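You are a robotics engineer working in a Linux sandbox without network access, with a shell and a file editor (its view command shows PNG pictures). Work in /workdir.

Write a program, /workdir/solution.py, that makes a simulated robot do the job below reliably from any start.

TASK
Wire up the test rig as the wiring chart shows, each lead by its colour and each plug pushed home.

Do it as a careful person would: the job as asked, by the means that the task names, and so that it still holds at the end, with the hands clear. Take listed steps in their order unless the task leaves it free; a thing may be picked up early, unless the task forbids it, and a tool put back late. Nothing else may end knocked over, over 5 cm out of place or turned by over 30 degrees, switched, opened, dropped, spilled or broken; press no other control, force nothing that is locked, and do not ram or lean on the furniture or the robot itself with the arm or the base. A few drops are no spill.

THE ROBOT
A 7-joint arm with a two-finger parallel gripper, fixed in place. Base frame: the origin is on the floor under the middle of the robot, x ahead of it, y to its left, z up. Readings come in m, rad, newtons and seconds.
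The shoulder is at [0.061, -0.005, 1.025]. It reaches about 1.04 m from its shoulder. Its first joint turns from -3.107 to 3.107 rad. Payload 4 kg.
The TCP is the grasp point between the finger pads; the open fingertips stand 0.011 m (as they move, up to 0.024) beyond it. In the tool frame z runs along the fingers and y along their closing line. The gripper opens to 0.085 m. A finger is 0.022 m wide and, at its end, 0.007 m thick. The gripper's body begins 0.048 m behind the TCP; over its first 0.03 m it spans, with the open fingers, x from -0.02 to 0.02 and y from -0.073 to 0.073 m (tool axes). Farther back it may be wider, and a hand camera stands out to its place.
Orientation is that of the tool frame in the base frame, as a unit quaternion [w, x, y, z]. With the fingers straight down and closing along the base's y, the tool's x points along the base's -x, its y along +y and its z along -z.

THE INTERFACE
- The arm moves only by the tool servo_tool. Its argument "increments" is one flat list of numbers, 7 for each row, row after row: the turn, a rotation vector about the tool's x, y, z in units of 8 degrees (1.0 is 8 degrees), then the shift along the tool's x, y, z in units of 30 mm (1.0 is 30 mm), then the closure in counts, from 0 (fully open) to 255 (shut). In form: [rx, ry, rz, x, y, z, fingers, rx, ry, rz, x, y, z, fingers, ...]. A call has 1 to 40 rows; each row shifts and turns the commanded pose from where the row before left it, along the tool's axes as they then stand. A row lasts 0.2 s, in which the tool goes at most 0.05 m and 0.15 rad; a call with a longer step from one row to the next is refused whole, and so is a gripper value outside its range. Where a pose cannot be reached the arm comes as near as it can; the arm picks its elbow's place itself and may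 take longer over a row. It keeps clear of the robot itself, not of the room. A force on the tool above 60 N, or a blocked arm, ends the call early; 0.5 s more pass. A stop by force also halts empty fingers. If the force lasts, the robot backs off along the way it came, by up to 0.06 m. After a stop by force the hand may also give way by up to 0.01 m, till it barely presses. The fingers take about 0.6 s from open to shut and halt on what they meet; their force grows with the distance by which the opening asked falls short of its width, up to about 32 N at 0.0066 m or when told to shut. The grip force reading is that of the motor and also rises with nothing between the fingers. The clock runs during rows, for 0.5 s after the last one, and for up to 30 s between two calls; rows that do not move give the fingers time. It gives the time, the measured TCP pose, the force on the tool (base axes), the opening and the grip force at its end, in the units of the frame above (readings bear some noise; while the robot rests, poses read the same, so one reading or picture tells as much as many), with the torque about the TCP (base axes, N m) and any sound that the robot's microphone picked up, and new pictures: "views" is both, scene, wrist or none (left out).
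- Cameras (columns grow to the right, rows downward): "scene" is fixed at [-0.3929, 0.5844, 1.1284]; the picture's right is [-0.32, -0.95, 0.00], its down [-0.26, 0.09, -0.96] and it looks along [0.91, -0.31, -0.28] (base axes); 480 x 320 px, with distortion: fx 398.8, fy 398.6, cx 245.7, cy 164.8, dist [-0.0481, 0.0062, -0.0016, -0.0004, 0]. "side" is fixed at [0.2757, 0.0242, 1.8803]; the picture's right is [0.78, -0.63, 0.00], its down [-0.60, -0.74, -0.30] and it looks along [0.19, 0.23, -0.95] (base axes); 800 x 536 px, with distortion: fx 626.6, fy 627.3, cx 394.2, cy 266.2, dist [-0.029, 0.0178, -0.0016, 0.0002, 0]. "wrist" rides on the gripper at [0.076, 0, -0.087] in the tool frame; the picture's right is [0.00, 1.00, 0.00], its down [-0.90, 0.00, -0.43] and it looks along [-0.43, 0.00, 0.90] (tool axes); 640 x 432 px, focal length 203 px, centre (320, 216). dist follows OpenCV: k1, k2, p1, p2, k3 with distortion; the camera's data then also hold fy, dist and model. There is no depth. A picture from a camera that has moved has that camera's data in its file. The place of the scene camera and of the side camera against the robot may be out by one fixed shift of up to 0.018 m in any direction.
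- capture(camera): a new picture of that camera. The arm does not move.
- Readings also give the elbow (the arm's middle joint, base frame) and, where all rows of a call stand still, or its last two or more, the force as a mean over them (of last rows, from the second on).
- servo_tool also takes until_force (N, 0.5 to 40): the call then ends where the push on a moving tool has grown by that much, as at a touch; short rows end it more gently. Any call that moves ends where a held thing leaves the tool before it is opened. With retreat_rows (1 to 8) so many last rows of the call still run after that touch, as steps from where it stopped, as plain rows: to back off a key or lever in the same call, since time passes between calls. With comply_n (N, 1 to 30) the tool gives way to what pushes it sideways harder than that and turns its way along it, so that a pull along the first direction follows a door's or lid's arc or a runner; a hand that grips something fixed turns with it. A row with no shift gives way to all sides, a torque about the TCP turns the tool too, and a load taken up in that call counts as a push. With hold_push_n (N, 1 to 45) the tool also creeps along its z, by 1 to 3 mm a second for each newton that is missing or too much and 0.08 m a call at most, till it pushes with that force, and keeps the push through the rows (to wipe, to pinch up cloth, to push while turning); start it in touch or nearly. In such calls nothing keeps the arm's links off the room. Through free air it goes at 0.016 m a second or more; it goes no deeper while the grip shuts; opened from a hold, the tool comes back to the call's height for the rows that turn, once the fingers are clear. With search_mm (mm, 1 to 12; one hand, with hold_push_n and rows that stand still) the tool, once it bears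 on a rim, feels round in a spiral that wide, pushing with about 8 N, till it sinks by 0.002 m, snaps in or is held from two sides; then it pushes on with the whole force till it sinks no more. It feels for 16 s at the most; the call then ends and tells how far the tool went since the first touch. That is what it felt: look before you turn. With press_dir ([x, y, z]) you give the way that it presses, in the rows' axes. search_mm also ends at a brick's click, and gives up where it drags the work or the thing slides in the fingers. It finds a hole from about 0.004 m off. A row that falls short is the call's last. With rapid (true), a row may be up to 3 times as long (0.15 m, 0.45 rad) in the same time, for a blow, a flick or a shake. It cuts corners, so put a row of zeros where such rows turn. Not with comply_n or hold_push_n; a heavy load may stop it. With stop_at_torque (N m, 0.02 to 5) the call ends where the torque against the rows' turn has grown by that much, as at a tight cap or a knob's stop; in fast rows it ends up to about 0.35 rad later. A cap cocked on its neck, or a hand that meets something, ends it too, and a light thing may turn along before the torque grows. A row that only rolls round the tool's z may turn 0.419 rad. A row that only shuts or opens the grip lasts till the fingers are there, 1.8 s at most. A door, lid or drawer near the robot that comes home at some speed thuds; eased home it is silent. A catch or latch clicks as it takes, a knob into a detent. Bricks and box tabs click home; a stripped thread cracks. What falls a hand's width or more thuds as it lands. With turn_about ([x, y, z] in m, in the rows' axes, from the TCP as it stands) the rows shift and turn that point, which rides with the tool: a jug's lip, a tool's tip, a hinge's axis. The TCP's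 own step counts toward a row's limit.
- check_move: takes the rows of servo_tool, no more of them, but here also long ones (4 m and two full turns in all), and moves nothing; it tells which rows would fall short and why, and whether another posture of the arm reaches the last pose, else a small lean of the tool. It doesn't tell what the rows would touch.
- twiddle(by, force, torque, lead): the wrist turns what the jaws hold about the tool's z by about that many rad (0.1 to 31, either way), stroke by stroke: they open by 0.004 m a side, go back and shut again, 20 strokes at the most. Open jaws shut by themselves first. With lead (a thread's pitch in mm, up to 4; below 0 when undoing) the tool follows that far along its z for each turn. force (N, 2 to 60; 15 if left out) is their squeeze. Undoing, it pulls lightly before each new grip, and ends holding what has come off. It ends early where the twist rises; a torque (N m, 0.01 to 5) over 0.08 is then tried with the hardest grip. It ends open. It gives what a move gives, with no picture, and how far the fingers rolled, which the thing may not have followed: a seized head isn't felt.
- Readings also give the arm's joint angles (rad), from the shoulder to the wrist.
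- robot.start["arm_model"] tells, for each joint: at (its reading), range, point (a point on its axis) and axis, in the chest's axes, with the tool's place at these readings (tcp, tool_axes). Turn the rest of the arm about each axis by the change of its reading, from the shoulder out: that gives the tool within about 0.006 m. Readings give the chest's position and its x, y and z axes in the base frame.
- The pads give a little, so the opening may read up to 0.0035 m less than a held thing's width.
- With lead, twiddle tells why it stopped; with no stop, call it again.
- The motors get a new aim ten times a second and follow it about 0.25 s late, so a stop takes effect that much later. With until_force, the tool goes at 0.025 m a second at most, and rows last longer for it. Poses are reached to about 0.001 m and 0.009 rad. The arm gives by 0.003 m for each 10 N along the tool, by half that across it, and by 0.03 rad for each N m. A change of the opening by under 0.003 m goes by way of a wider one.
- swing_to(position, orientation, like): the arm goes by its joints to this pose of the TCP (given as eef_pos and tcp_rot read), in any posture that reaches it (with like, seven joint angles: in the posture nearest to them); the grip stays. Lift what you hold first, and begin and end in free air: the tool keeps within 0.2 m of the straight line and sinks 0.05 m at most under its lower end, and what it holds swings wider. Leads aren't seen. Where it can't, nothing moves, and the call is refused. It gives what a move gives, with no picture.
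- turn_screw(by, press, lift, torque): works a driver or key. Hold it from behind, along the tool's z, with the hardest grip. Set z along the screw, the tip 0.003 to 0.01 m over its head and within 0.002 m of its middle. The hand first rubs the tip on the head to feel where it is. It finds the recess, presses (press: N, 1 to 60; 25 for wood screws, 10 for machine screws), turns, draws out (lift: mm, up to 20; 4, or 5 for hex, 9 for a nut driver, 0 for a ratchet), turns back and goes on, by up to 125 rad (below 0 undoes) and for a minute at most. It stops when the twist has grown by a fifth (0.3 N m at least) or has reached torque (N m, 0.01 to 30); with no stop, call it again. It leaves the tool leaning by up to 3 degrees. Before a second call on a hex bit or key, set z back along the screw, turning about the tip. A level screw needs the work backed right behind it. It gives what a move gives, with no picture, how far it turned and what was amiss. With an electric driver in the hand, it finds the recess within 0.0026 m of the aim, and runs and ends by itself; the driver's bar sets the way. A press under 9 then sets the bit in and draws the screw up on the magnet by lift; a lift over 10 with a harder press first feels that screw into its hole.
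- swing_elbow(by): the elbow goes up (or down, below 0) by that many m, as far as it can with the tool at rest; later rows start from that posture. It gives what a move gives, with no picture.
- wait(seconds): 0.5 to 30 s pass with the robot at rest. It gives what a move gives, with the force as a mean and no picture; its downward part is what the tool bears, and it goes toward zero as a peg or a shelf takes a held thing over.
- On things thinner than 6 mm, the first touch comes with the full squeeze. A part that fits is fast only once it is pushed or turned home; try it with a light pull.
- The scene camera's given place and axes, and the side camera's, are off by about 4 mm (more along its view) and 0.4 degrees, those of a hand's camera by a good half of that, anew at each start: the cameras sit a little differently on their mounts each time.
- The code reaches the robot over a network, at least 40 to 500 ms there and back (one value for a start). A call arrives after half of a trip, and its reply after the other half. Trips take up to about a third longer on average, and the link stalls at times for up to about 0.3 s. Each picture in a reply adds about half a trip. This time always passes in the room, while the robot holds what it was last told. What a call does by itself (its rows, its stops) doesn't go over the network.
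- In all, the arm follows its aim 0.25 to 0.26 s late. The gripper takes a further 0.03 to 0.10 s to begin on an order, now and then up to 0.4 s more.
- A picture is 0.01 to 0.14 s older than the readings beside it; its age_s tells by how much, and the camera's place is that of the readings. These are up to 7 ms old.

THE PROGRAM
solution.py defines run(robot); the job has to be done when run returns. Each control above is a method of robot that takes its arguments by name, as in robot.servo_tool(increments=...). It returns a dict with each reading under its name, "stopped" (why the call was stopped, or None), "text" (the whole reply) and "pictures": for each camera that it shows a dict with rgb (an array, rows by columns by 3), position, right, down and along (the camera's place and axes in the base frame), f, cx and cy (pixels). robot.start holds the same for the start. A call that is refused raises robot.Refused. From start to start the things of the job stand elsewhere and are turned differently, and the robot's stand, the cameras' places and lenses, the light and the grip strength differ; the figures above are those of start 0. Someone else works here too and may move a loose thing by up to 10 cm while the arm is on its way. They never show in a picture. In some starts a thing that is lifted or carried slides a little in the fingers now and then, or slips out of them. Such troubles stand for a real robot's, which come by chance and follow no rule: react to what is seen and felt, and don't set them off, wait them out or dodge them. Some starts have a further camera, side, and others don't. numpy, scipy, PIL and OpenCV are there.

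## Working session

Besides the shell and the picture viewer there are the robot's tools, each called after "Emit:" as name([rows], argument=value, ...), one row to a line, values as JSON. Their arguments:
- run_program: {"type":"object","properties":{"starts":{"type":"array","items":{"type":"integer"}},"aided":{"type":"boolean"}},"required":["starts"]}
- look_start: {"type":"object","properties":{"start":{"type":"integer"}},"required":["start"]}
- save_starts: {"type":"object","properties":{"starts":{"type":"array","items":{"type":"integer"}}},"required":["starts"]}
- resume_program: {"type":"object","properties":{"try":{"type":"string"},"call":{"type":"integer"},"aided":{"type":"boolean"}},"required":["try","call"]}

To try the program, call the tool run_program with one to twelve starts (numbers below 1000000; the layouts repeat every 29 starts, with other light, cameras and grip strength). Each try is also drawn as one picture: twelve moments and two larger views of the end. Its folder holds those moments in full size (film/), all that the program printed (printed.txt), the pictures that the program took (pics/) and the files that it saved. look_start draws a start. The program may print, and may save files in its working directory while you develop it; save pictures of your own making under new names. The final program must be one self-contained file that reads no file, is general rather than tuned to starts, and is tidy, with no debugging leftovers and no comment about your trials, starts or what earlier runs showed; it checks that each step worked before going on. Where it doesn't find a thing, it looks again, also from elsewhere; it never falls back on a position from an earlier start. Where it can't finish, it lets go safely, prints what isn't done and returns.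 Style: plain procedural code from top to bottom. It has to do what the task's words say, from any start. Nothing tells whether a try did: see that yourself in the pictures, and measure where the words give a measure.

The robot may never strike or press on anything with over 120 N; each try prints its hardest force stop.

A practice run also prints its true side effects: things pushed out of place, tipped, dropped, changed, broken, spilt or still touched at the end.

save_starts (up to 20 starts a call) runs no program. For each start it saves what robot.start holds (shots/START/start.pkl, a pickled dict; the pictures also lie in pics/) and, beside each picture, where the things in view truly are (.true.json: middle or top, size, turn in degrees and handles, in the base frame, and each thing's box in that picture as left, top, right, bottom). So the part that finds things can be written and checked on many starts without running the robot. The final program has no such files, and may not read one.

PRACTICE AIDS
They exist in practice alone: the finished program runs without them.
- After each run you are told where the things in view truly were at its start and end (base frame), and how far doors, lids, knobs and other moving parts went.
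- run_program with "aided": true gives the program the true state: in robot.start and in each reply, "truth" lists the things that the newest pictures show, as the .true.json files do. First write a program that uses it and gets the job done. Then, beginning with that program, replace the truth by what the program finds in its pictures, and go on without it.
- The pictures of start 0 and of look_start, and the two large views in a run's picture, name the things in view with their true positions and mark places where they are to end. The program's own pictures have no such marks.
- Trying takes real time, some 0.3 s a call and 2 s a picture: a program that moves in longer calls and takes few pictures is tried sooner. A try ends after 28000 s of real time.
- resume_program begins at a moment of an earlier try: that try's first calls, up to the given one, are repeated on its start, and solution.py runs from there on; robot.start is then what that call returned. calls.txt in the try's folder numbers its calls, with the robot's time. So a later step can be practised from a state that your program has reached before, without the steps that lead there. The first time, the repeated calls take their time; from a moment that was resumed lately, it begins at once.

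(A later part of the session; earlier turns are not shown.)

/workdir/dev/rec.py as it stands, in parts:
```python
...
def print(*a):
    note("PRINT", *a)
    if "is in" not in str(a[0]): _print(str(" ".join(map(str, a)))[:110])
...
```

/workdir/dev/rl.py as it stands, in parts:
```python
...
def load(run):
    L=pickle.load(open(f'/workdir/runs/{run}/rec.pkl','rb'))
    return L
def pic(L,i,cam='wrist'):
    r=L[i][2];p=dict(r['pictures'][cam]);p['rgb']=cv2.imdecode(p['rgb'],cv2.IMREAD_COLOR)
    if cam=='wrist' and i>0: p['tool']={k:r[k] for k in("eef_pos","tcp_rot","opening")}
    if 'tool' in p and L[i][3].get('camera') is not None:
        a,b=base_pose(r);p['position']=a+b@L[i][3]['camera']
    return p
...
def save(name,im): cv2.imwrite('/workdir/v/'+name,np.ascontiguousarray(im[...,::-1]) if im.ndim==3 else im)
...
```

```bash
cd /workdir; for r in 017_start258 017_start260 017_start247 016_start252 017_start236; do echo "== $r"; grep -n -i -B1 -A6 "black" runs/$r/notes.txt | grep -E "black|push|firm|held|bears" | grep -v "leads" | cut -c1-220 | head -40; done
```

```text
== 017_start258
7-#27 t=84 held orange [ 0.092 -0.152 -0.001] 0.0046
8-#32 t=93 push stopped in row 5: it sank and bears again, or is held from two sides; the commanded pose is now the measured one [0.007, 0.0, 0.0016] heard snap out 0.2418 [ 0.627 -7.89   1.55 ]
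17-#51 t=158 held orange [-0.246  0.173 -0.002] 0.0181
18-#55 t=167 push stopped in row 5: it sank and bears again, or is held from two sides; the commanded pose is now the measured one [0.0069, -0.0003, 0.0016] heard snap out 0.2091 [ 0.567 -8.03   1.66 ]
19-#56 t=169 firm 0.243 None [ 0.599 -2.1   -0.4  ]
24:#65 t=193 plugging black 8.5307
25:#67 t=207 measure black [-0.398 -0.279  0.006] 0.0642 free [-0.786  0.076 -4.135 -2.395 -6.451 -0.307] 0.0436 raised False
26:#67 t=207 plan black 3 [-0.398 -0.279  0.006] yaw 99 tow 0.0 tilt 13 back 0.0 gap 7.0 lift 1.5 cost 0.7857 SHOVE for black
27:#71 t=216 grip black opening 0.0178 off [0.061 0.092 0.582] force [ 0.08  0.23 -0.11]
30:#82 t=247 plugging black 1.2351
31:#84 t=259 measure black [-0.109 -0.228  0.006] 0.2182 free [ -1.073  -0.591   3.535  22.096 -36.631   9.628] 0.2018 raised False
32:#84 t=259 plan black 5 [-0.109 -0.228  0.006] yaw -104 tow 0.0 tilt 24 back 0.0 gap 7.0 lift 5.5 cost 5.0085 DIRECT
33:#88 t=268 grip black opening 0.018 off [0.261 0.336 0.521] force [ 0.11  0.22 -0.2 ]
34:#91 t=282 held black [-0.562  0.339 -0.003] 0.261
35:#91 t=282 PRINT the black plug did not go in; taking a new grip
38:#102 t=321 plugging black 0.3562
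39:#104 t=333 measure black [-0.07  -0.223  0.006] 0.1305 free [-0.231 -0.261 -2.653 -6.559  6.479 -0.41 ] 0.1041 raised False
40:#104 t=333 plan black 5 [-0.07  -0.223  0.006] yaw -83 tow 0.0 tilt 18 back 0.0 gap 7.0 lift 1.5 cost 0.6156 DIRECT
41:#108 t=342 grip black opening 0.0181 off [ 0.244 -0.127  0.513] force [0.04 0.17 0.51]
42:#111 t=355 held black [ 0.583  0.014 -0.001] 0.0402
43-#116 t=364 push stopped in row 5: it sank and bears again, or is held from two sides; the commanded pose is now the measured one [0.0071, 0.0002, 0.0012] heard snap out 0.4631 [-0.013 -8.2    2.   ]
44-#117 t=366 firm 0.452 None [ 0.399 -1.5   -0.3  ]
47:#120 t=370 PRINT the black plug is in CONTROLLER USB
49:#127 t=392 measure black [-0.247 -0.158  0.006] 0.0422 free [-0.23  -0.    -3.009  2.47   2.433  0.025] 0.0393 raised False
50:#127 t=392 plan black 3 [-0.247 -0.158  0.006] yaw 95 tow 0.0 tilt 24 back 0.0 gap 7.0 lift 1.5 cost 0.1363 DIRECT
51:#131 t=401 grip black opening 0.0178 off [ 0.206 -0.375  0.127] force [ 0.3  -0.09  0.18]
52:#134 t=413 held black [ 0.429 -0.105 -0.001] 0.0028
53-#137 t=420 push stopped in row 5: it sank and bears again, or is held from two sides; the commanded pose is now the measured one [0.0069, -0.0002, 0.0015] heard snap out 0.7073 [-0.093 -8.14   2.32 ]
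54-#138 t=423 firm 0.7465 None [ 0.1 -1.  -0.3]
57:#141 t=426 PRINT the black plug is in CAMERA USB
63-#156 t=471 held red [ 0.062  0.072 -0.001] 0.0028
== 017_start260
12-#42 t=139 held purple [ 1.391 -0.198 -0.002] 0.0041
13-#47 t=150 push stopped in row 5: it sank and bears again, or is held from two sides; the commanded pose is now the measured one [0.005, 0.0047, 0.0012] heard snap out 0.0438 [-0.466 -7.538  1.6  ]
22-#66 t=204 held purple [-0.248 -0.11  -0.001] 0.0072
23-#69 t=212 push stopped in row 5: it sank and bears again, or is held from two sides; the commanded pose is now the measured one [0.005, 0.0049, 0.0013] heard snap out -0.1696 [-0.614 -7.375  1.86 ]
24-#70 t=214 firm -0.1621 None [ 0.142 -1.414  0.   ]
33-#88 t=266 held blue [ 0.619 -0.034 -0.001] 0.0048
34-#91 t=274 push stopped in row 5: it sank and bears again, or is held from two sides; the commanded pose is now the measured one [0.005, 0.0048, 0.0014] heard snap out -0.3214 [-0.303 -7.517  1.88 ]
43-#111 t=331 held blue [ 1.627  0.009 -0.001] 0.0229
44-#116 t=341 push stopped in row 5: it sank and bears again, or is held from two sides; the commanded pose is now the measured one [0.0049, 0.0047, 0.0012] heard snap out 0.2334 [ 0.086 -7.623  1.42 ]
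45-#117 t=344 firm 0.3844 None [ 0.354 -1.768 -0.2  ]
54-#134 t=395 held yellow [-0.321  0.166 -0.001] 0.0064
55-#137 t=404 push stopped in row 5: it sank and bears again, or is held from two sides; the commanded pose is now the measured one [0.005, 0.0047, 0.0016] heard snap out 0.629 [ 0.071 -7.608  1.79 ]
64-#156 t=461 held yellow [-0.56   0.413 -0.001] 0.0059
65-#161 t=472 push stopped in row 5: it sank and bears again, or is held from two sides; the commanded pose is now the measured one [0.0046, 0.0051, 0.0012] heard snap out -0.1909 [-0.02  -7.686  2.01 ]
66-#162 t=474 firm -0.16 None [-0.424 -1.414  0.5  ]
80-#195 t=571 held orange [-0.358 -0.23  -0.001] 0.0169
81-#198 t=579 push stopped in row 5: it sank and bears again, or is held from two sides; the commanded pose is now the measured one [0.005, 0.0052, 0.0012] heard snap out -0.0297 [ 0.199 -8.245  1.48 ]
90-#217 t=629 held orange [-0.861 -0.235 -0.001] 0.0309
91-#220 t=637 push stopped in row 5: it sank and bears again, or is held from two sides; the commanded pose is now the measured one [0.0049, 0.0054, 0.0011] heard snap out 0.5429 [ 1.132 -8.414  2.06 ]
92-#221 t=639 firm 0.5204 None [ 0.212 -1.343 -0.1  ]
101-#238 t=689 held red [-0.249 -0.075 -0.001] 0.0078
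102-#241 t=697 push stopped in row 5: it sank and bears again, or is held from two sides; the commanded pose is now the measured one [0.0047, 0.0052, 0.0014] heard snap out 0.2589 [ 1.309 -8.478  0.96 ]
111-#261 t=754 held red [ 0.088 -0.101 -0.001] 0.0047
112-#264 t=762 push stopped in row 5: it sank and bears again, or is held from two sides; the commanded pose is now the measured one [0.0054, 0.0053, 0.0011] heard snap out -0.0073 [ 0.708 -8.344  1.91 ]
113-#265 t=764 firm -0.068 None [ 0.849 -1.414 -0.3  ]
118:#273 t=781 plugging black 1.1623
119:#275 t=792 measure black [-0.018 -0.23   0.006] 0.2528 free [ -0.131   0.076  -0.104   3.416 -27.846   1.601] 0.2459 raised False
120:#275 t=792 plan black 5 [-0.018 -0.23   0.006] yaw -80 tow 0.0 tilt 24 back 0.0 gap 7.0 lift 1.5 cost 0.0 DIRECT
121:#279 t=803 grip black opening 0.0178 off [ 1.159 -0.039 -0.798] force [-0.318  0.049 -0.03 ]
122:#282 t=816 held black [-2.798 -0.249 -0.004] 0.1945
123-#287 t=830 push stopped in row 5: it sank and bears again, or is held from two sides; the commanded pose is now the measured one [0.0034, 0.003, 0.0008] heard snap out 8.0374 [-2.573 -8.684  2.32 ]
124:#289 t=834 held black [ 1.846  0.313 -0.002] 0.1864
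125-#292 t=842 push stopped in row 5: it sank and bears again, or is held from two sides; the commanded pose is now the measured one [0.005, 0.0048, 0.0013] heard snap out 3.2834 [-0.056 -8.938  2.13 ]
126-#293 t=845 firm 3.2147 None [ 0.566 -1.98   0.5  ]
127-#295 t=848 firm 3.2941 None [-0.353 -0.919 -0.7  ]
128:#297 t=851 PRINT the black plug did not go in; taking a new grip
131:#308 t=892 plugging black 0.7201
132:#310 t=904 measure black [-0.28  -0.26   0.006] 0.139 free [-0.926 -0.542 -8.007  2.084  1.346  0.043] 0.1097 raised False
133:#310 t=904 plan black 3 [-0.28  -0.26   0.006] yaw 69 tow 0.0 tilt 24 back 0.0 gap 7.0 lift 1.5 cost 0.2687 DIRECT
134:#314 t=913 grip black opening 0.018 off [ 0.601 -0.524  0.502] force [0.099 0.014 0.09 ]
== 017_start247
14-#42 t=140 held orange [-0.224 -0.001 -0.002] 0.0225
15-#45 t=148 push stopped in row 5: it sank and bears again, or is held from two sides; the commanded pose is now the measured one [0.0072, 0.0003, 0.0019] heard snap out 0.4666 [ 0.931 -8.42   2.23 ]
24-#64 t=200 held orange [ 0.216 -0.229 -0.002] 0.0137
25-#69 t=215 push stopped in row 5: it sank and bears again, or is held from two sides; the commanded pose is now the measured one [0.0066, -0.0012, 0.0013] heard snap out 0.2926 [ 0.211 -7.71   1.43 ]
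26-#70 t=217 firm 0.3922 None [ 0.6 -1.4 -0.1]
35-#87 t=263 held purple [ 0.192 -0.377 -0.002] 0.0068
36-#91 t=272 push stopped in row 5: it sank and bears again, or is held from two sides; the commanded pose is now the measured one [0.0068, -0.0005, 0.0014] heard snap out -0.4668 [-0.799 -7.68   1.81 ]
45-#109 t=322 held purple [-0.099 -0.051 -0.002] 0.0065
46-#112 t=329 push stopped in row 5: it sank and bears again, or is held from two sides; the commanded pose is now the measured one [0.0071, -0.0005, 0.0014] heard snap out 0.3461 [-0.589 -7.81   1.64 ]
47-#113 t=332 firm 0.4018 None [-1.1 -3.4  0.2]
56-#131 t=381 held yellow [-0.623 -0.1   -0.002] 0.0203
57-#134 t=389 push stopped in row 5: it sank and bears again, or is held from two sides; the commanded pose is now the measured one [0.0071, -0.0003, 0.0014] heard snap out 0.4873 [-0.139 -7.74   2.08 ]
66-#152 t=440 held yellow [ 0.437 -0.121 -0.001] 0.0121
67-#155 t=448 push stopped in row 5: it sank and bears again, or is held from two sides; the commanded pose is now the measured one [0.0074, -0.0003, 0.0018] heard snap out 0.2007 [-0.479 -7.71   2.24 ]
68-#156 t=451 firm 0.25 None [-1.  -2.4  0.3]
73:#165 t=470 plugging black 2.4749
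74:#167 t=481 measure black [-0.133 -0.174  0.006] 0.0452 free [-0.149 -0.269 -2.124 -5.949  0.572 -0.106] 0.0398 raised False
75:#167 t=481 plan black 5 [-0.133 -0.174  0.006] yaw -56 tow 0.0 tilt 24 back 0.0 gap 7.0 lift 1.5 cost 0.0 DIRECT
76:#171 t=490 grip black opening 0.018 off [-0.05   0.585 -0.148] force [-0.03 -0.07  0.08]
77:#174 t=504 held black [ 0.54  -0.065 -0.001] 0.1196
78-#177 t=511 push stopped in row 5: it sank and bears again, or is held from two sides; the commanded pose is now the measured one [0.0073, 0.0001, 0.0016] heard snap out 1.0029 [-0.639 -8.52   2.29 ]
79-#178 t=513 firm 1.0844 None [-0.3 -0.9 -0.1]
82:#181 t=518 PRINT the black plug is in CONTROLLER USB
84:#189 t=544 measure black [-0.212 -0.22   0.006] 0.4038 free [ -0.066  -0.861  -3.373  25.269 -20.791   8.574] 0.3654 raised False
85:#189 t=544 PRINT trouble with the black lead: what lies there is not the plug
99:#202 t=594 measure black [-0.213 -0.221  0.006] 0.4687 free [ -1.427  -0.778  -2.925  28.362 -25.995  10.085] 0.4383 raised False
100:#202 t=594 PRINT trouble with the black lead: what lies there is not the plug
119:#229 t=685 measure black [-0.213 -0.221  0.006] 0.3485 free [  0.155  -0.565  -1.702  17.425 -22.744   7.295] 0.3322 raised False
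120:#229 t=685 plan black 3 [-0.213 -0.221  0.006] yaw 125 tow 0.0 tilt 36 swivel -20 back 0.0 gap 7.0 lift 1.5 cost 12.0168 DIRECT
121:#233 t=696 grip black opening 0.0189 off [0.432 0.777 0.227] force [ 0.26 -0.35  1.36]
122:#236 t=709 held black [-10.931 -10.633   0.001] 0.3186
123:#236 t=709 PRINT the black plug did not go in; taking a new grip
127:#249 t=762 plan blue 7 [ 0.026 -0.192  0.007] yaw 76 tow 0.0 tilt 36 back 0.0 gap 7.0 lift 1.5 cost 2.3764 SHOVE for black
128-#252 t=770 bears [-0.3  0.5  3. ] [ 0.743 -0.041  4.77 ]
144:#266 t=820 plan blue 9 [ 0.334 -0.267  0.007] yaw -104 tow 0.0 tilt 24 back 0.0 gap 7.0 lift 5.5 cost 3.1331 SHOVE for black
148:#282 t=866 measure black [-0.073 -0.23   0.006] 0.2891 free [ 0.057 -0.125 -4.832  2.149 -8.353  1.223] 0.2768 raised False
149:#282 t=866 plan black 3 [-0.073 -0.23   0.006] yaw 100 tow 0.0 tilt 18 back 0.0 gap 7.0 lift 5.5 cost 5.104 DIRECT
150:#286 t=875 grip black opening 0.018 off [-0.254  0.136  0.637] force [ 0.14 -0.05  0.04]
151:#289 t=888 held black [ 1.545 -0.038 -0.001] 0.0359
152-#294 t=898 push stopped in row 5: it sank and bears again, or is held from two sides; the commanded pose is now the measured one [0.0082, -0.0001, 0.0014] heard snap out 0.7254 [ 0.321 -8.86   2.48 ]
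== 016_start252
7-#25 t=75 held purple [-0.102  0.111 -0.002] 0.0099
8-#29 t=83 push stopped in row 5: it sank and bears again, or is held from two sides; the commanded pose is now the measured one [0.0053, 0.0047, 0.0015] heard snap out -0.1278 [-1.05  -7.503  1.62 ]
17-#48 t=129 held purple [-0.232 -0.224 -0.002] 0.0089
18-#53 t=138 push stopped in row 5: it sank and bears again, or is held from two sides; the commanded pose is now the measured one [0.0052, 0.0044, 0.0013] heard snap out -0.124 [-1.418 -7.263  1.83 ]
19-#54 t=141 firm -0.0538 None [-1.625 -3.041  2.   ]
34-#88 t=229 held blue [-0.273  0.178 -0.002] 0.0102
35-#91 t=236 push stopped in row 5: it sank and bears again, or is held from two sides; the commanded pose is now the measured one [0.0051, 0.005, 0.0014] heard snap out 0.2537 [-0.83  -7.764  1.92 ]
44-#110 t=285 held blue [ 0.557  0.116 -0.002] 0.0087
45-#115 t=299 push stopped in row 5: it sank and bears again, or is held from two sides; the commanded pose is now the measured one [0.0053, 0.0043, 0.001] heard snap out -0.3036 [-0.477 -7.326  0.34 ]
46-#116 t=302 firm -0.1622 None [-1.413 -2.688 -0.6  ]
65-#169 t=440 held orange [-0.232  0.113 -0.002] 0.0131
66-#174 t=448 push stopped in row 5: it sank and bears again, or is held from two sides; the commanded pose is now the measured one [0.0055, 0.0051, 0.0014] heard snap out 0.2402 [-0.371 -8.28   2.44 ]
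75-#192 t=492 held orange [ 0.041 -0.064 -0.002] 0.0245
76-#195 t=498 push stopped in row 5: it sank and bears again, or is held from two sides; the commanded pose is now the measured one [0.0055, 0.005, 0.0013] heard snap out 0.3635 [-0.54  -8.592  2.25 ]
77-#196 t=501 firm 0.4078 None [-0.777 -0.92   0.4  ]
82:#205 t=517 plugging black 1.5863
83:#207 t=526 measure black [-0.141 -0.207  0.006] 0.2735 free [ -0.567  -0.12    0.988   0.065 -28.605   0.731] 0.2657 raised False
84:#207 t=526 plan black 5 [-0.141 -0.207  0.006] yaw -113 tow 0.0 tilt 24 back 0.0 gap 7.0 lift 1.5 cost 1.1215 DIRECT
85:#212 t=536 grip black opening 0.0178 off [ 0.086 -0.021  0.044] force [ 0.021 -0.148  0.42 ]
86:#215 t=550 held black [-0.086 -0.379 -0.003] 0.2164
87-#220 t=558 push stopped in row 5: it sank and bears again, or is held from two sides; the commanded pose is now the measured one [0.0053, 0.0043, 0.0006] heard snap out 5.5182 [  0.924 -10.125   1.5  ]
88-#221 t=560 firm 5.5315 None [ 0.001 -1.414 -0.3  ]
89-#223 t=563 firm 5.5149 None [ 1.556 -1.413 -1.2  ]
90:#226 t=567 held black [-0.595  0.284 -0.003] 0.1982
91-#231 t=576 push stopped in row 5: it sank and bears again, or is held from two sides; the commanded pose is now the measured one [0.0043, 0.0046, 0.0009] heard snap out 6.1716 [ -1.324 -10.169   2.02 ]
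92:#232 t=578 PRINT the black plug did not go in; taking a new grip
95:#242 t=611 plugging black 0.7121
96:#244 t=620 measure black [-0.124 -0.204  0.006] 0.0787 free [-0.03  -0.128 -1.184 -3.421  7.683 -0.492] 0.0768 raised False
97:#244 t=620 plan black 5 [-0.124 -0.204  0.006] yaw -68 tow 0.0 tilt 24 back 0.0 gap 7.0 lift 5.5 cost 3.3505 DIRECT
98:#250 t=630 grip black opening 0.0178 off [0.574 1.124 0.144] force [-0.014 -0.042 -0.17 ]
99:#253 t=644 held black [ 0.61  -0.137 -0.002] 0.0163
100-#258 t=654 push stopped in row 5: it sank and bears again, or is held from two sides; the commanded pose is now the measured one [0.0066, 0.0066, 0.001] heard snap out 0.0564 [  0.012 -10.288   2.26 ]
101-#259 t=656 firm 0.107 None [ 0.071 -1.061 -0.5  ]
104:#262 t=661 PRINT the black plug is in CONTROLLER USB
106:#269 t=681 measure black [-0.223 -0.157  0.006] 0.0634 free [-0.347  0.001 -2.958  1.881  0.775  0.019] 0.0674 raised False
107:#269 t=681 plan black 3 [-0.223 -0.157  0.006] yaw 89 tow 0.0 tilt 24 back 0.0 gap 7.0 lift 1.5 cost 0.4343 DIRECT
108:#274 t=690 grip black opening 0.0181 off [-0.289  0.521  0.844] force [-0.113 -0.141  0.13 ]
109:#277 t=701 held black [ 0.327  0.026 -0.002] 0.0018
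110-#281 t=708 push stopped in row 5: it sank and bears again, or is held from two sides; the commanded pose is now the measured one [0.0047, 0.0049, 0.0013] heard snap out 0.1451 [ 0.471 -8.301  2.49 ]
111-#282 t=711 firm 0.1633 None [-0.636 -0.92   2.   ]
== 017_start236
7-#26 t=83 held purple [-0.552 -0.055 -0.002] 0.0132
8-#31 t=93 push stopped in row 5: it sank and bears again, or is held from two sides; the commanded pose is now the measured one [0.0049, 0.0045, 0.0014] heard snap out 0.1429 [-0.405 -7.729  2.25 ]
17-#50 t=145 held purple [-0.169 -0.215 -0.002] 0.0114
18-#53 t=152 push stopped in row 5: it sank and bears again, or is held from two sides; the commanded pose is now the measured one [0.0066, 0.0061, 0.0012] heard snap out -0.0252 [-1.282 -7.177  1.7  ]
19-#54 t=155 firm 0.0072 None [-2.405 -2.262  1.5  ]
28-#71 t=204 held blue [-0.442  0.058 -0.002] 0.0343
29-#76 t=213 push stopped in row 5: it sank and bears again, or is held from two sides; the commanded pose is now the measured one [0.005, 0.0048, 0.0013] heard snap out 0.2286 [-0.313 -7.509  1.97 ]
38-#95 t=266 held blue [-0.415 -0.187 -0.002] 0.0121
39-#98 t=274 push stopped in row 5: it sank and bears again, or is held from two sides; the commanded pose is now the measured one [0.0048, 0.0047, 0.0013] heard snap out 0.2176 [-0.037 -7.488  1.84 ]
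40-#99 t=277 firm 0.2766 None [-0.496 -2.616 -0.6  ]
55-#137 t=377 held orange [ 0.627 -0.185 -0.001] 0.0064
65-#159 t=435 held orange [-0.964  0.004 -0.002] 0.0255
66-#164 t=445 push stopped in row 5: it sank and bears again, or is held from two sides; the commanded pose is now the measured one [0.0048, 0.0052, 0.0012] heard snap out 0.3909 [ 0.387 -8.125  1.64 ]
67-#165 t=447 firm 0.4305 None [-0.354 -1.485  0.7  ]
72:#174 t=465 plugging black 1.5004
73:#176 t=477 measure black [-0.13  -0.241  0.006] 0.2713 free [ -0.329   0.956   5.498 -14.876   2.118   0.009] 0.197 raised False
74:#176 t=477 plan black 5 [-0.13  -0.241  0.006] yaw -113 tow 0.0 tilt 24 back 0.0 gap 7.0 lift 1.5 cost 0.0 DIRECT
75:#183 t=489 grip black opening 0.0179 off [-0.202  0.913  0.369] force [0.262 0.191 0.68 ]
76:#186 t=503 held black [ 0.912 -0.088 -0.001] 0.0313
77-#191 t=514 push stopped in row 5: it sank and bears again, or is held from two sides; the commanded pose is now the measured one [0.0051, 0.0046, 0.0015] heard snap out 0.0518 [ 0.054 -8.103  2.49 ]
78-#192 t=516 firm -0.001 None [-0.637 -0.919 -0.4  ]
81:#195 t=520 PRINT the black plug is in CONTROLLER USB
84:#202 t=548 plan red 1 [ 0.041 -0.25   0.007] yaw -106 tow 0.0 tilt 24 back 0.0 gap 7.0 lift 1.5 cost 0.0738 SHOVE for black
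88:#219 t=594 measure black [-0.233 -0.185  0.006] 0.4395 free [ -5.162  -1.304  -8.186 -16.775  12.528   2.32 ] 0.39 raised False
89:#219 t=594 PRINT trouble with the black lead: what lies there is not the plug
103:#232 t=641 measure black [-0.232 -0.184  0.006] 0.1353 free [-0.097 -0.18  -1.975  9.864 10.463  0.189] 0.1197 raised False
104:#232 t=641 plan black 3 [-0.232 -0.184  0.006] yaw 101 tow 0.0 tilt 24 back 0.0 gap 7.0 lift 5.5 cost 4.5767 DIRECT
105:#236 t=651 grip black opening 0.0182 off [ 0.011  0.814 -0.415] force [-0.035  0.106  0.06 ]
106:#239 t=663 held black [2.733 0.067 0.   ] 0.0418
107-#242 t=670 push stopped in row 5: it sank and bears again, or is held from two sides; the commanded pose is now the measured one [0.0051, 0.0052, 0.001] heard snap out 0.0918 [ 0.16  -8.323  2.25 ]
108-#243 t=673 firm 0.0615 None [ 0.707 -1.132 -0.6  ]
111:#246 t=676 PRINT the black plug is in CAMERA USB
```

```bash
cd /workdir; cat dev/rec.py; cat dev/rl.py; cat dev/q1.py; cat dev/s2.py
```

```text
# ---- development recorder
import pickle as _pickle, time as _time, traceback as _tb
_run = run
np.set_printoptions(precision=3, suppress=True, linewidth=200)
_notes = []
def note(*a):
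    f = lambda x: round(float(x), 4) if isinstance(x, (float, np.floating)) else {k: f(v) for k, v in x.items()} if isinstance(x, dict) else x
    _notes.append(" ".join(["#%d t=%.0f" % (len(state["log"]) - 1, state["reply"]["time"])] + [str(f(x)) for x in a]))
_print = print
def print(*a):
    note("PRINT", *a)
    if "is in" not in str(a[0]): _print(str(" ".join(map(str, a)))[:110])
class _Rec:
    def __init__(self, robot):
        self._r = robot; self.start = robot.start; self.Refused = robot.Refused; self.log = [("start", {}, self._pack(robot.start), {})]
    def _pack(self, r):
        r = dict(r)
        r["pictures"] = {c: {**p, "rgb": cv2.imencode(".png", p["rgb"])[1]} for c, p in (r.get("pictures") or {}).items()}
        return r
    def __getattr__(self, name):
        def call(**kw):
            snap = {k: _pickle.loads(_pickle.dumps(state.get(k))) for k in ("rig", "mount", "socket_x", "seated", "yaw", "grey", "grip", "failed_grips", "setbacks", "doubted", "last", "camera", "shoves", "roll", "felt", "loose")}
            import sys
            f = sys._getframe(1); names = []
            while f and f.f_code.co_name != "run": names.append(f.f_code.co_name); f = f.f_back
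            snap["where"] = names[::-1]
            try: r = getattr(self._r, name)(**kw)
            except self.Refused as e:
                self.log.append((name, kw, {"refused": str(e)}, snap)); raise
            self.log.append((name, kw, self._pack(r), snap))
            return r
        return call
def run(robot):
    rec = _Rec(robot); t = _time.time(); c = _time.process_time()
    state["log"] = rec.log
    try: _run(rec)
    finally:
        _pickle.dump(rec.log, open("rec.pkl", "wb"))
        open("notes.txt", "w").write("\n".join(_notes) + "\n")
        print("real %.0f s, cpu %.0f s" % (_time.time() - t, _time.process_time() - c))
import pickle,cv2,numpy as np,sys
import main as M
from main import *
np.set_printoptions(precision=3,suppress=True,linewidth=170)
def load(run):
    L=pickle.load(open(f'/workdir/runs/{run}/rec.pkl','rb'))
    return L
def pic(L,i,cam='wrist'):
    r=L[i][2];p=dict(r['pictures'][cam]);p['rgb']=cv2.imdecode(p['rgb'],cv2.IMREAD_COLOR)
    if cam=='wrist' and i>0: p['tool']={k:r[k] for k in("eef_pos","tcp_rot","opening")}
    if 'tool' in p and L[i][3].get('camera') is not None:
        a,b=base_pose(r);p['position']=a+b@L[i][3]['camera']
    return p
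def restore(L,i):
    s=L[0][2]
    state.update(loose=[],felt=set(),failed_grips={c:[] for c in CHART},setbacks=dict.fromkeys(CHART,0),camera=np.array([.076,0,-.087]),doubted=[],last=None,shoves=dict.fromkeys(CHART,0),roll=TIP_OVER,dice=np.random.default_rng(1),reply=s,grip=0,yaw=0.,mount=np.zeros(6),seated=set(),socket_x=np.array([x for _,x in SOCKETS]),grey=np.full(3,128.),base_shoulder=np.array(s["chest position"])+(s['arm_model']["point"][0][0],0,0))
    for k,v in L[i][3].items():
        if v is not None and k!='where': state[k]=v
    if 'rig' in state:set_rig(state['rig'])
    if 'eef_pos' in L[i][2]: state['reply']=L[i][2]
def pics(L): return [i for i,l in enumerate(L) if i>0 and 'wrist' in l[2].get('pictures',{})]
def save(name,im): cv2.imwrite('/workdir/v/'+name,np.ascontiguousarray(im[...,::-1]) if im.ndim==3 else im)
def edge(im,mask,col):
    m=mask.astype('u1');im[(m>0)&(cv2.erode(m,np.ones((3,3)))==0)]=col

M.note=lambda *a:print(*a)
def show(p):
    if p is None: return None
    h=p['hold'];return (h['colour'],h['socket'],h['place'].round(3),round(h['yaw']/DEG),round(h['tow'],3),{k:round(p[k]/DEG) for k in("flip","tilt","roll","swivel")},{k:round(float(p[k]),4) for k in("back","gap","lift","direct","cost")})
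from rl import *
ims=[]
for a in sys.argv[1:]:
    run,idx=a.split(':');L=load(run)
    for i in map(int,idx.split(',')):
        im=pic(L,i)['rgb'].copy();cv2.putText(im,f'{run[4:]} {i}',(5,20),0,.6,(255,255,255),2);ims.append(im)
while len(ims)%3: ims.append(ims[0]*0)
save('a.png',np.vstack([np.hstack(ims[i:i+3]) for i in range(0,len(ims),3)]))
from rl import *
import glob
from multiprocessing import Pool
def job(run):
    out=[]
    M.note=lambda *a:out.append((run[9:],g[0],*a[1:]))
    L=load(run);I=[j for j in pics(L) if 'check_seats' in L[j][3]['where']]
    G=[I[k:k+7] for k in range(0,len(I),7)]
    for g in G[:3]+G[3:][-1:]:
        restore(L,g[0]);views=[read_bench(pic(L,j)) for j in g]
        for s in range(12):
            r=looks_home(s,views);out[-1]+=(bool(r),)
    return out
R=sum(Pool(2).map(job,[p.split('/')[-1] for p in glob.glob('../runs/014_*')]),[])
print(len(R))
for r in R:
    if r[3]!=r[-1]: print(r[:4],r[4].round(1),round(r[5],3),round(r[6],2),r[7])
ok=[r for r in R if r[3] and r[-1]]
print(np.abs([r[4] for r in ok]).max(0),max(r[5] for r in ok),max(r[6] for r in ok))
```

```bash
cd /workdir/dev; python3 q1.py 017_start258:84,91 017_start260:275,282,289 016_start252:215,226 017_start247:188,189,236 017_start236:218,219
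```

```text
(no output)
```

View /workdir/v/a.png

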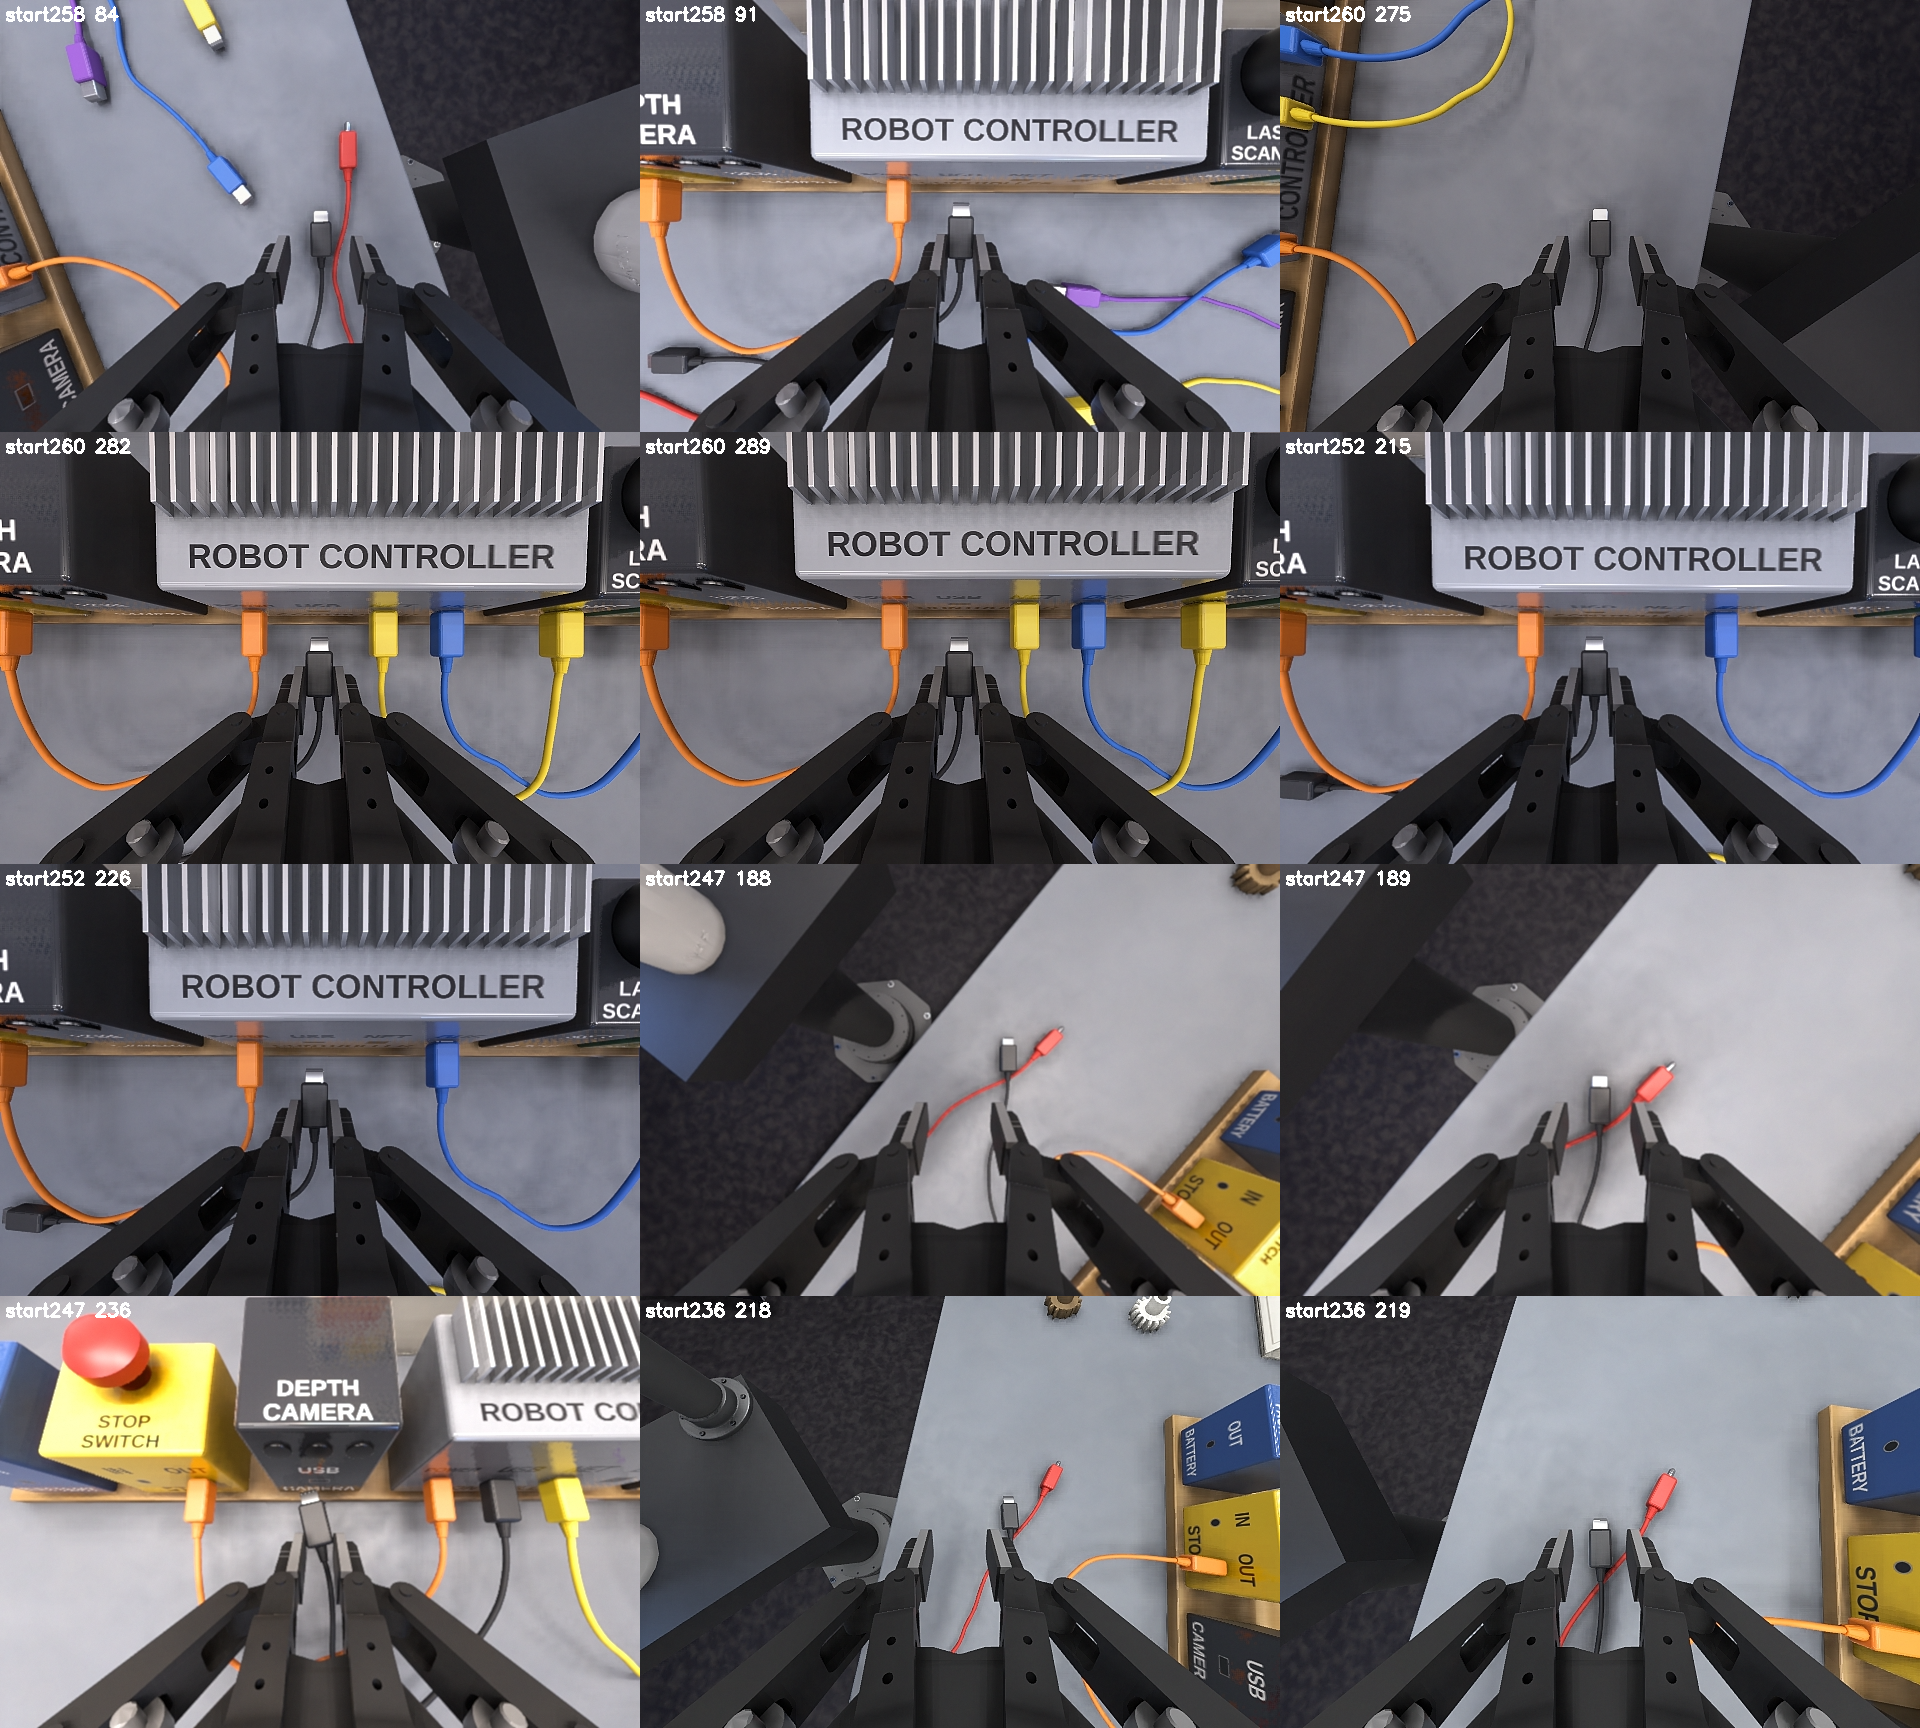

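```bash
cd /workdir/dev; cat > z1.py <<'EOF'
from rl import *
ims=[]
for a in sys.argv[1:]:
    run,idx=a.split(':');L=load(run)
    for i in map(int,idx.split(',')):
        im=pic(L,i)['rgb'].copy()
        c=im[180:290,275:365]
        c=cv2.resize(c,None,fx=4,fy=4,interpolation=cv2.INTER_CUBIC)
        cv2.putText(c,f'{run[9:]} {i}',(5,20),0,.6,(255,255,0),2);ims.append(c)
        print(run,i,im[200:275:3,319:322].mean((1,2)).astype(int))
while len(ims)%5: ims.append(ims[0]*0)
save('a.png',np.vstack([np.hstack(ims[i:i+5]) for i in range(0,len(ims),5)]))
EOF
python3 z1.py 017_start258:84,91,104,111,134 017_start260:275,282,289 016_start252:207,215,226,253 017_start247:189,174 017_start236:219
```

```text
017_start258 84 [146 142 131 122 250 228 229 203  97  92  89  89  89  87  84  81  75  70  70  41  42  42  42  46  55]
017_start258 91 [141  97 186 246 254 255  89 110 108 103 101  98  92  85  80  75  76  74  75  47  52  51  53  54  43]
017_start258 104 [157 152 148 139 243 246 247 247  66 102 102 101 100  99  97  95  94  93  92  75  61  62  61  60  58]
017_start258 111 [133 136 133 127 140 238 246 246  99  74  98  93  91  80  68  48  35  24  18  19  24  33  33  39  47]
017_start258 134 [144 148 148 134 237 194 246 247  81 107  97  94  92  84  81  76  73  72  71  68  65  61  48  39  43]
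017_start260 275 [119 114 106 233 232 229 234  82  82  79  78  78  76  75  73  72  71  71  75  35  46  47  44  44  43]
017_start260 282 [110 111  79 158 214 254 255  42  91  88  84  80  79  74  71  65  65  64  62  60  54  24  39  37  32]
017_start260 289 [105 109  76 148 199 238 255  39  84  82  79  75  74  70  67  61  60  59  59  57  51  22  34  31  29]
016_start252 207 [95 89 93 92 89 72 56 59 64 67 71 71 71 69 66 61 59 60 74 70 73 76 81 86 85]
016_start252 215 [117 120  97 158 228 254  96  86  91  86  83  79  78  72  69  62  61  58  57  58  55  34  93  98 111]
016_start252 226 [112 113  89 147 213 254 134  81  85  80  77  74  72  68  63  59  56  53  50  52  50  32  90  91  99]
016_start252 253 [117 119 123 121 121 213 188 255 255  60  88  76  70  64  60  55  53  51  47  49  49  53  51  29  83]
017_start247 189 [164 160 147 146 225 254 254 255  80 115 109 105 102  99  95  88  81  74  70  71  48  54  55  52  49]
017_start247 174 [165 168 169 171 132 236 254 254 254  94 147 130 126 122 117 109 103  95  94  94  94  94  89  85  44]
017_start236 219 [171 171 172 173 170 165 157 165 153 250 254  35 111 112 110 110 109 108 105 104 102  99  98  66  52]
```

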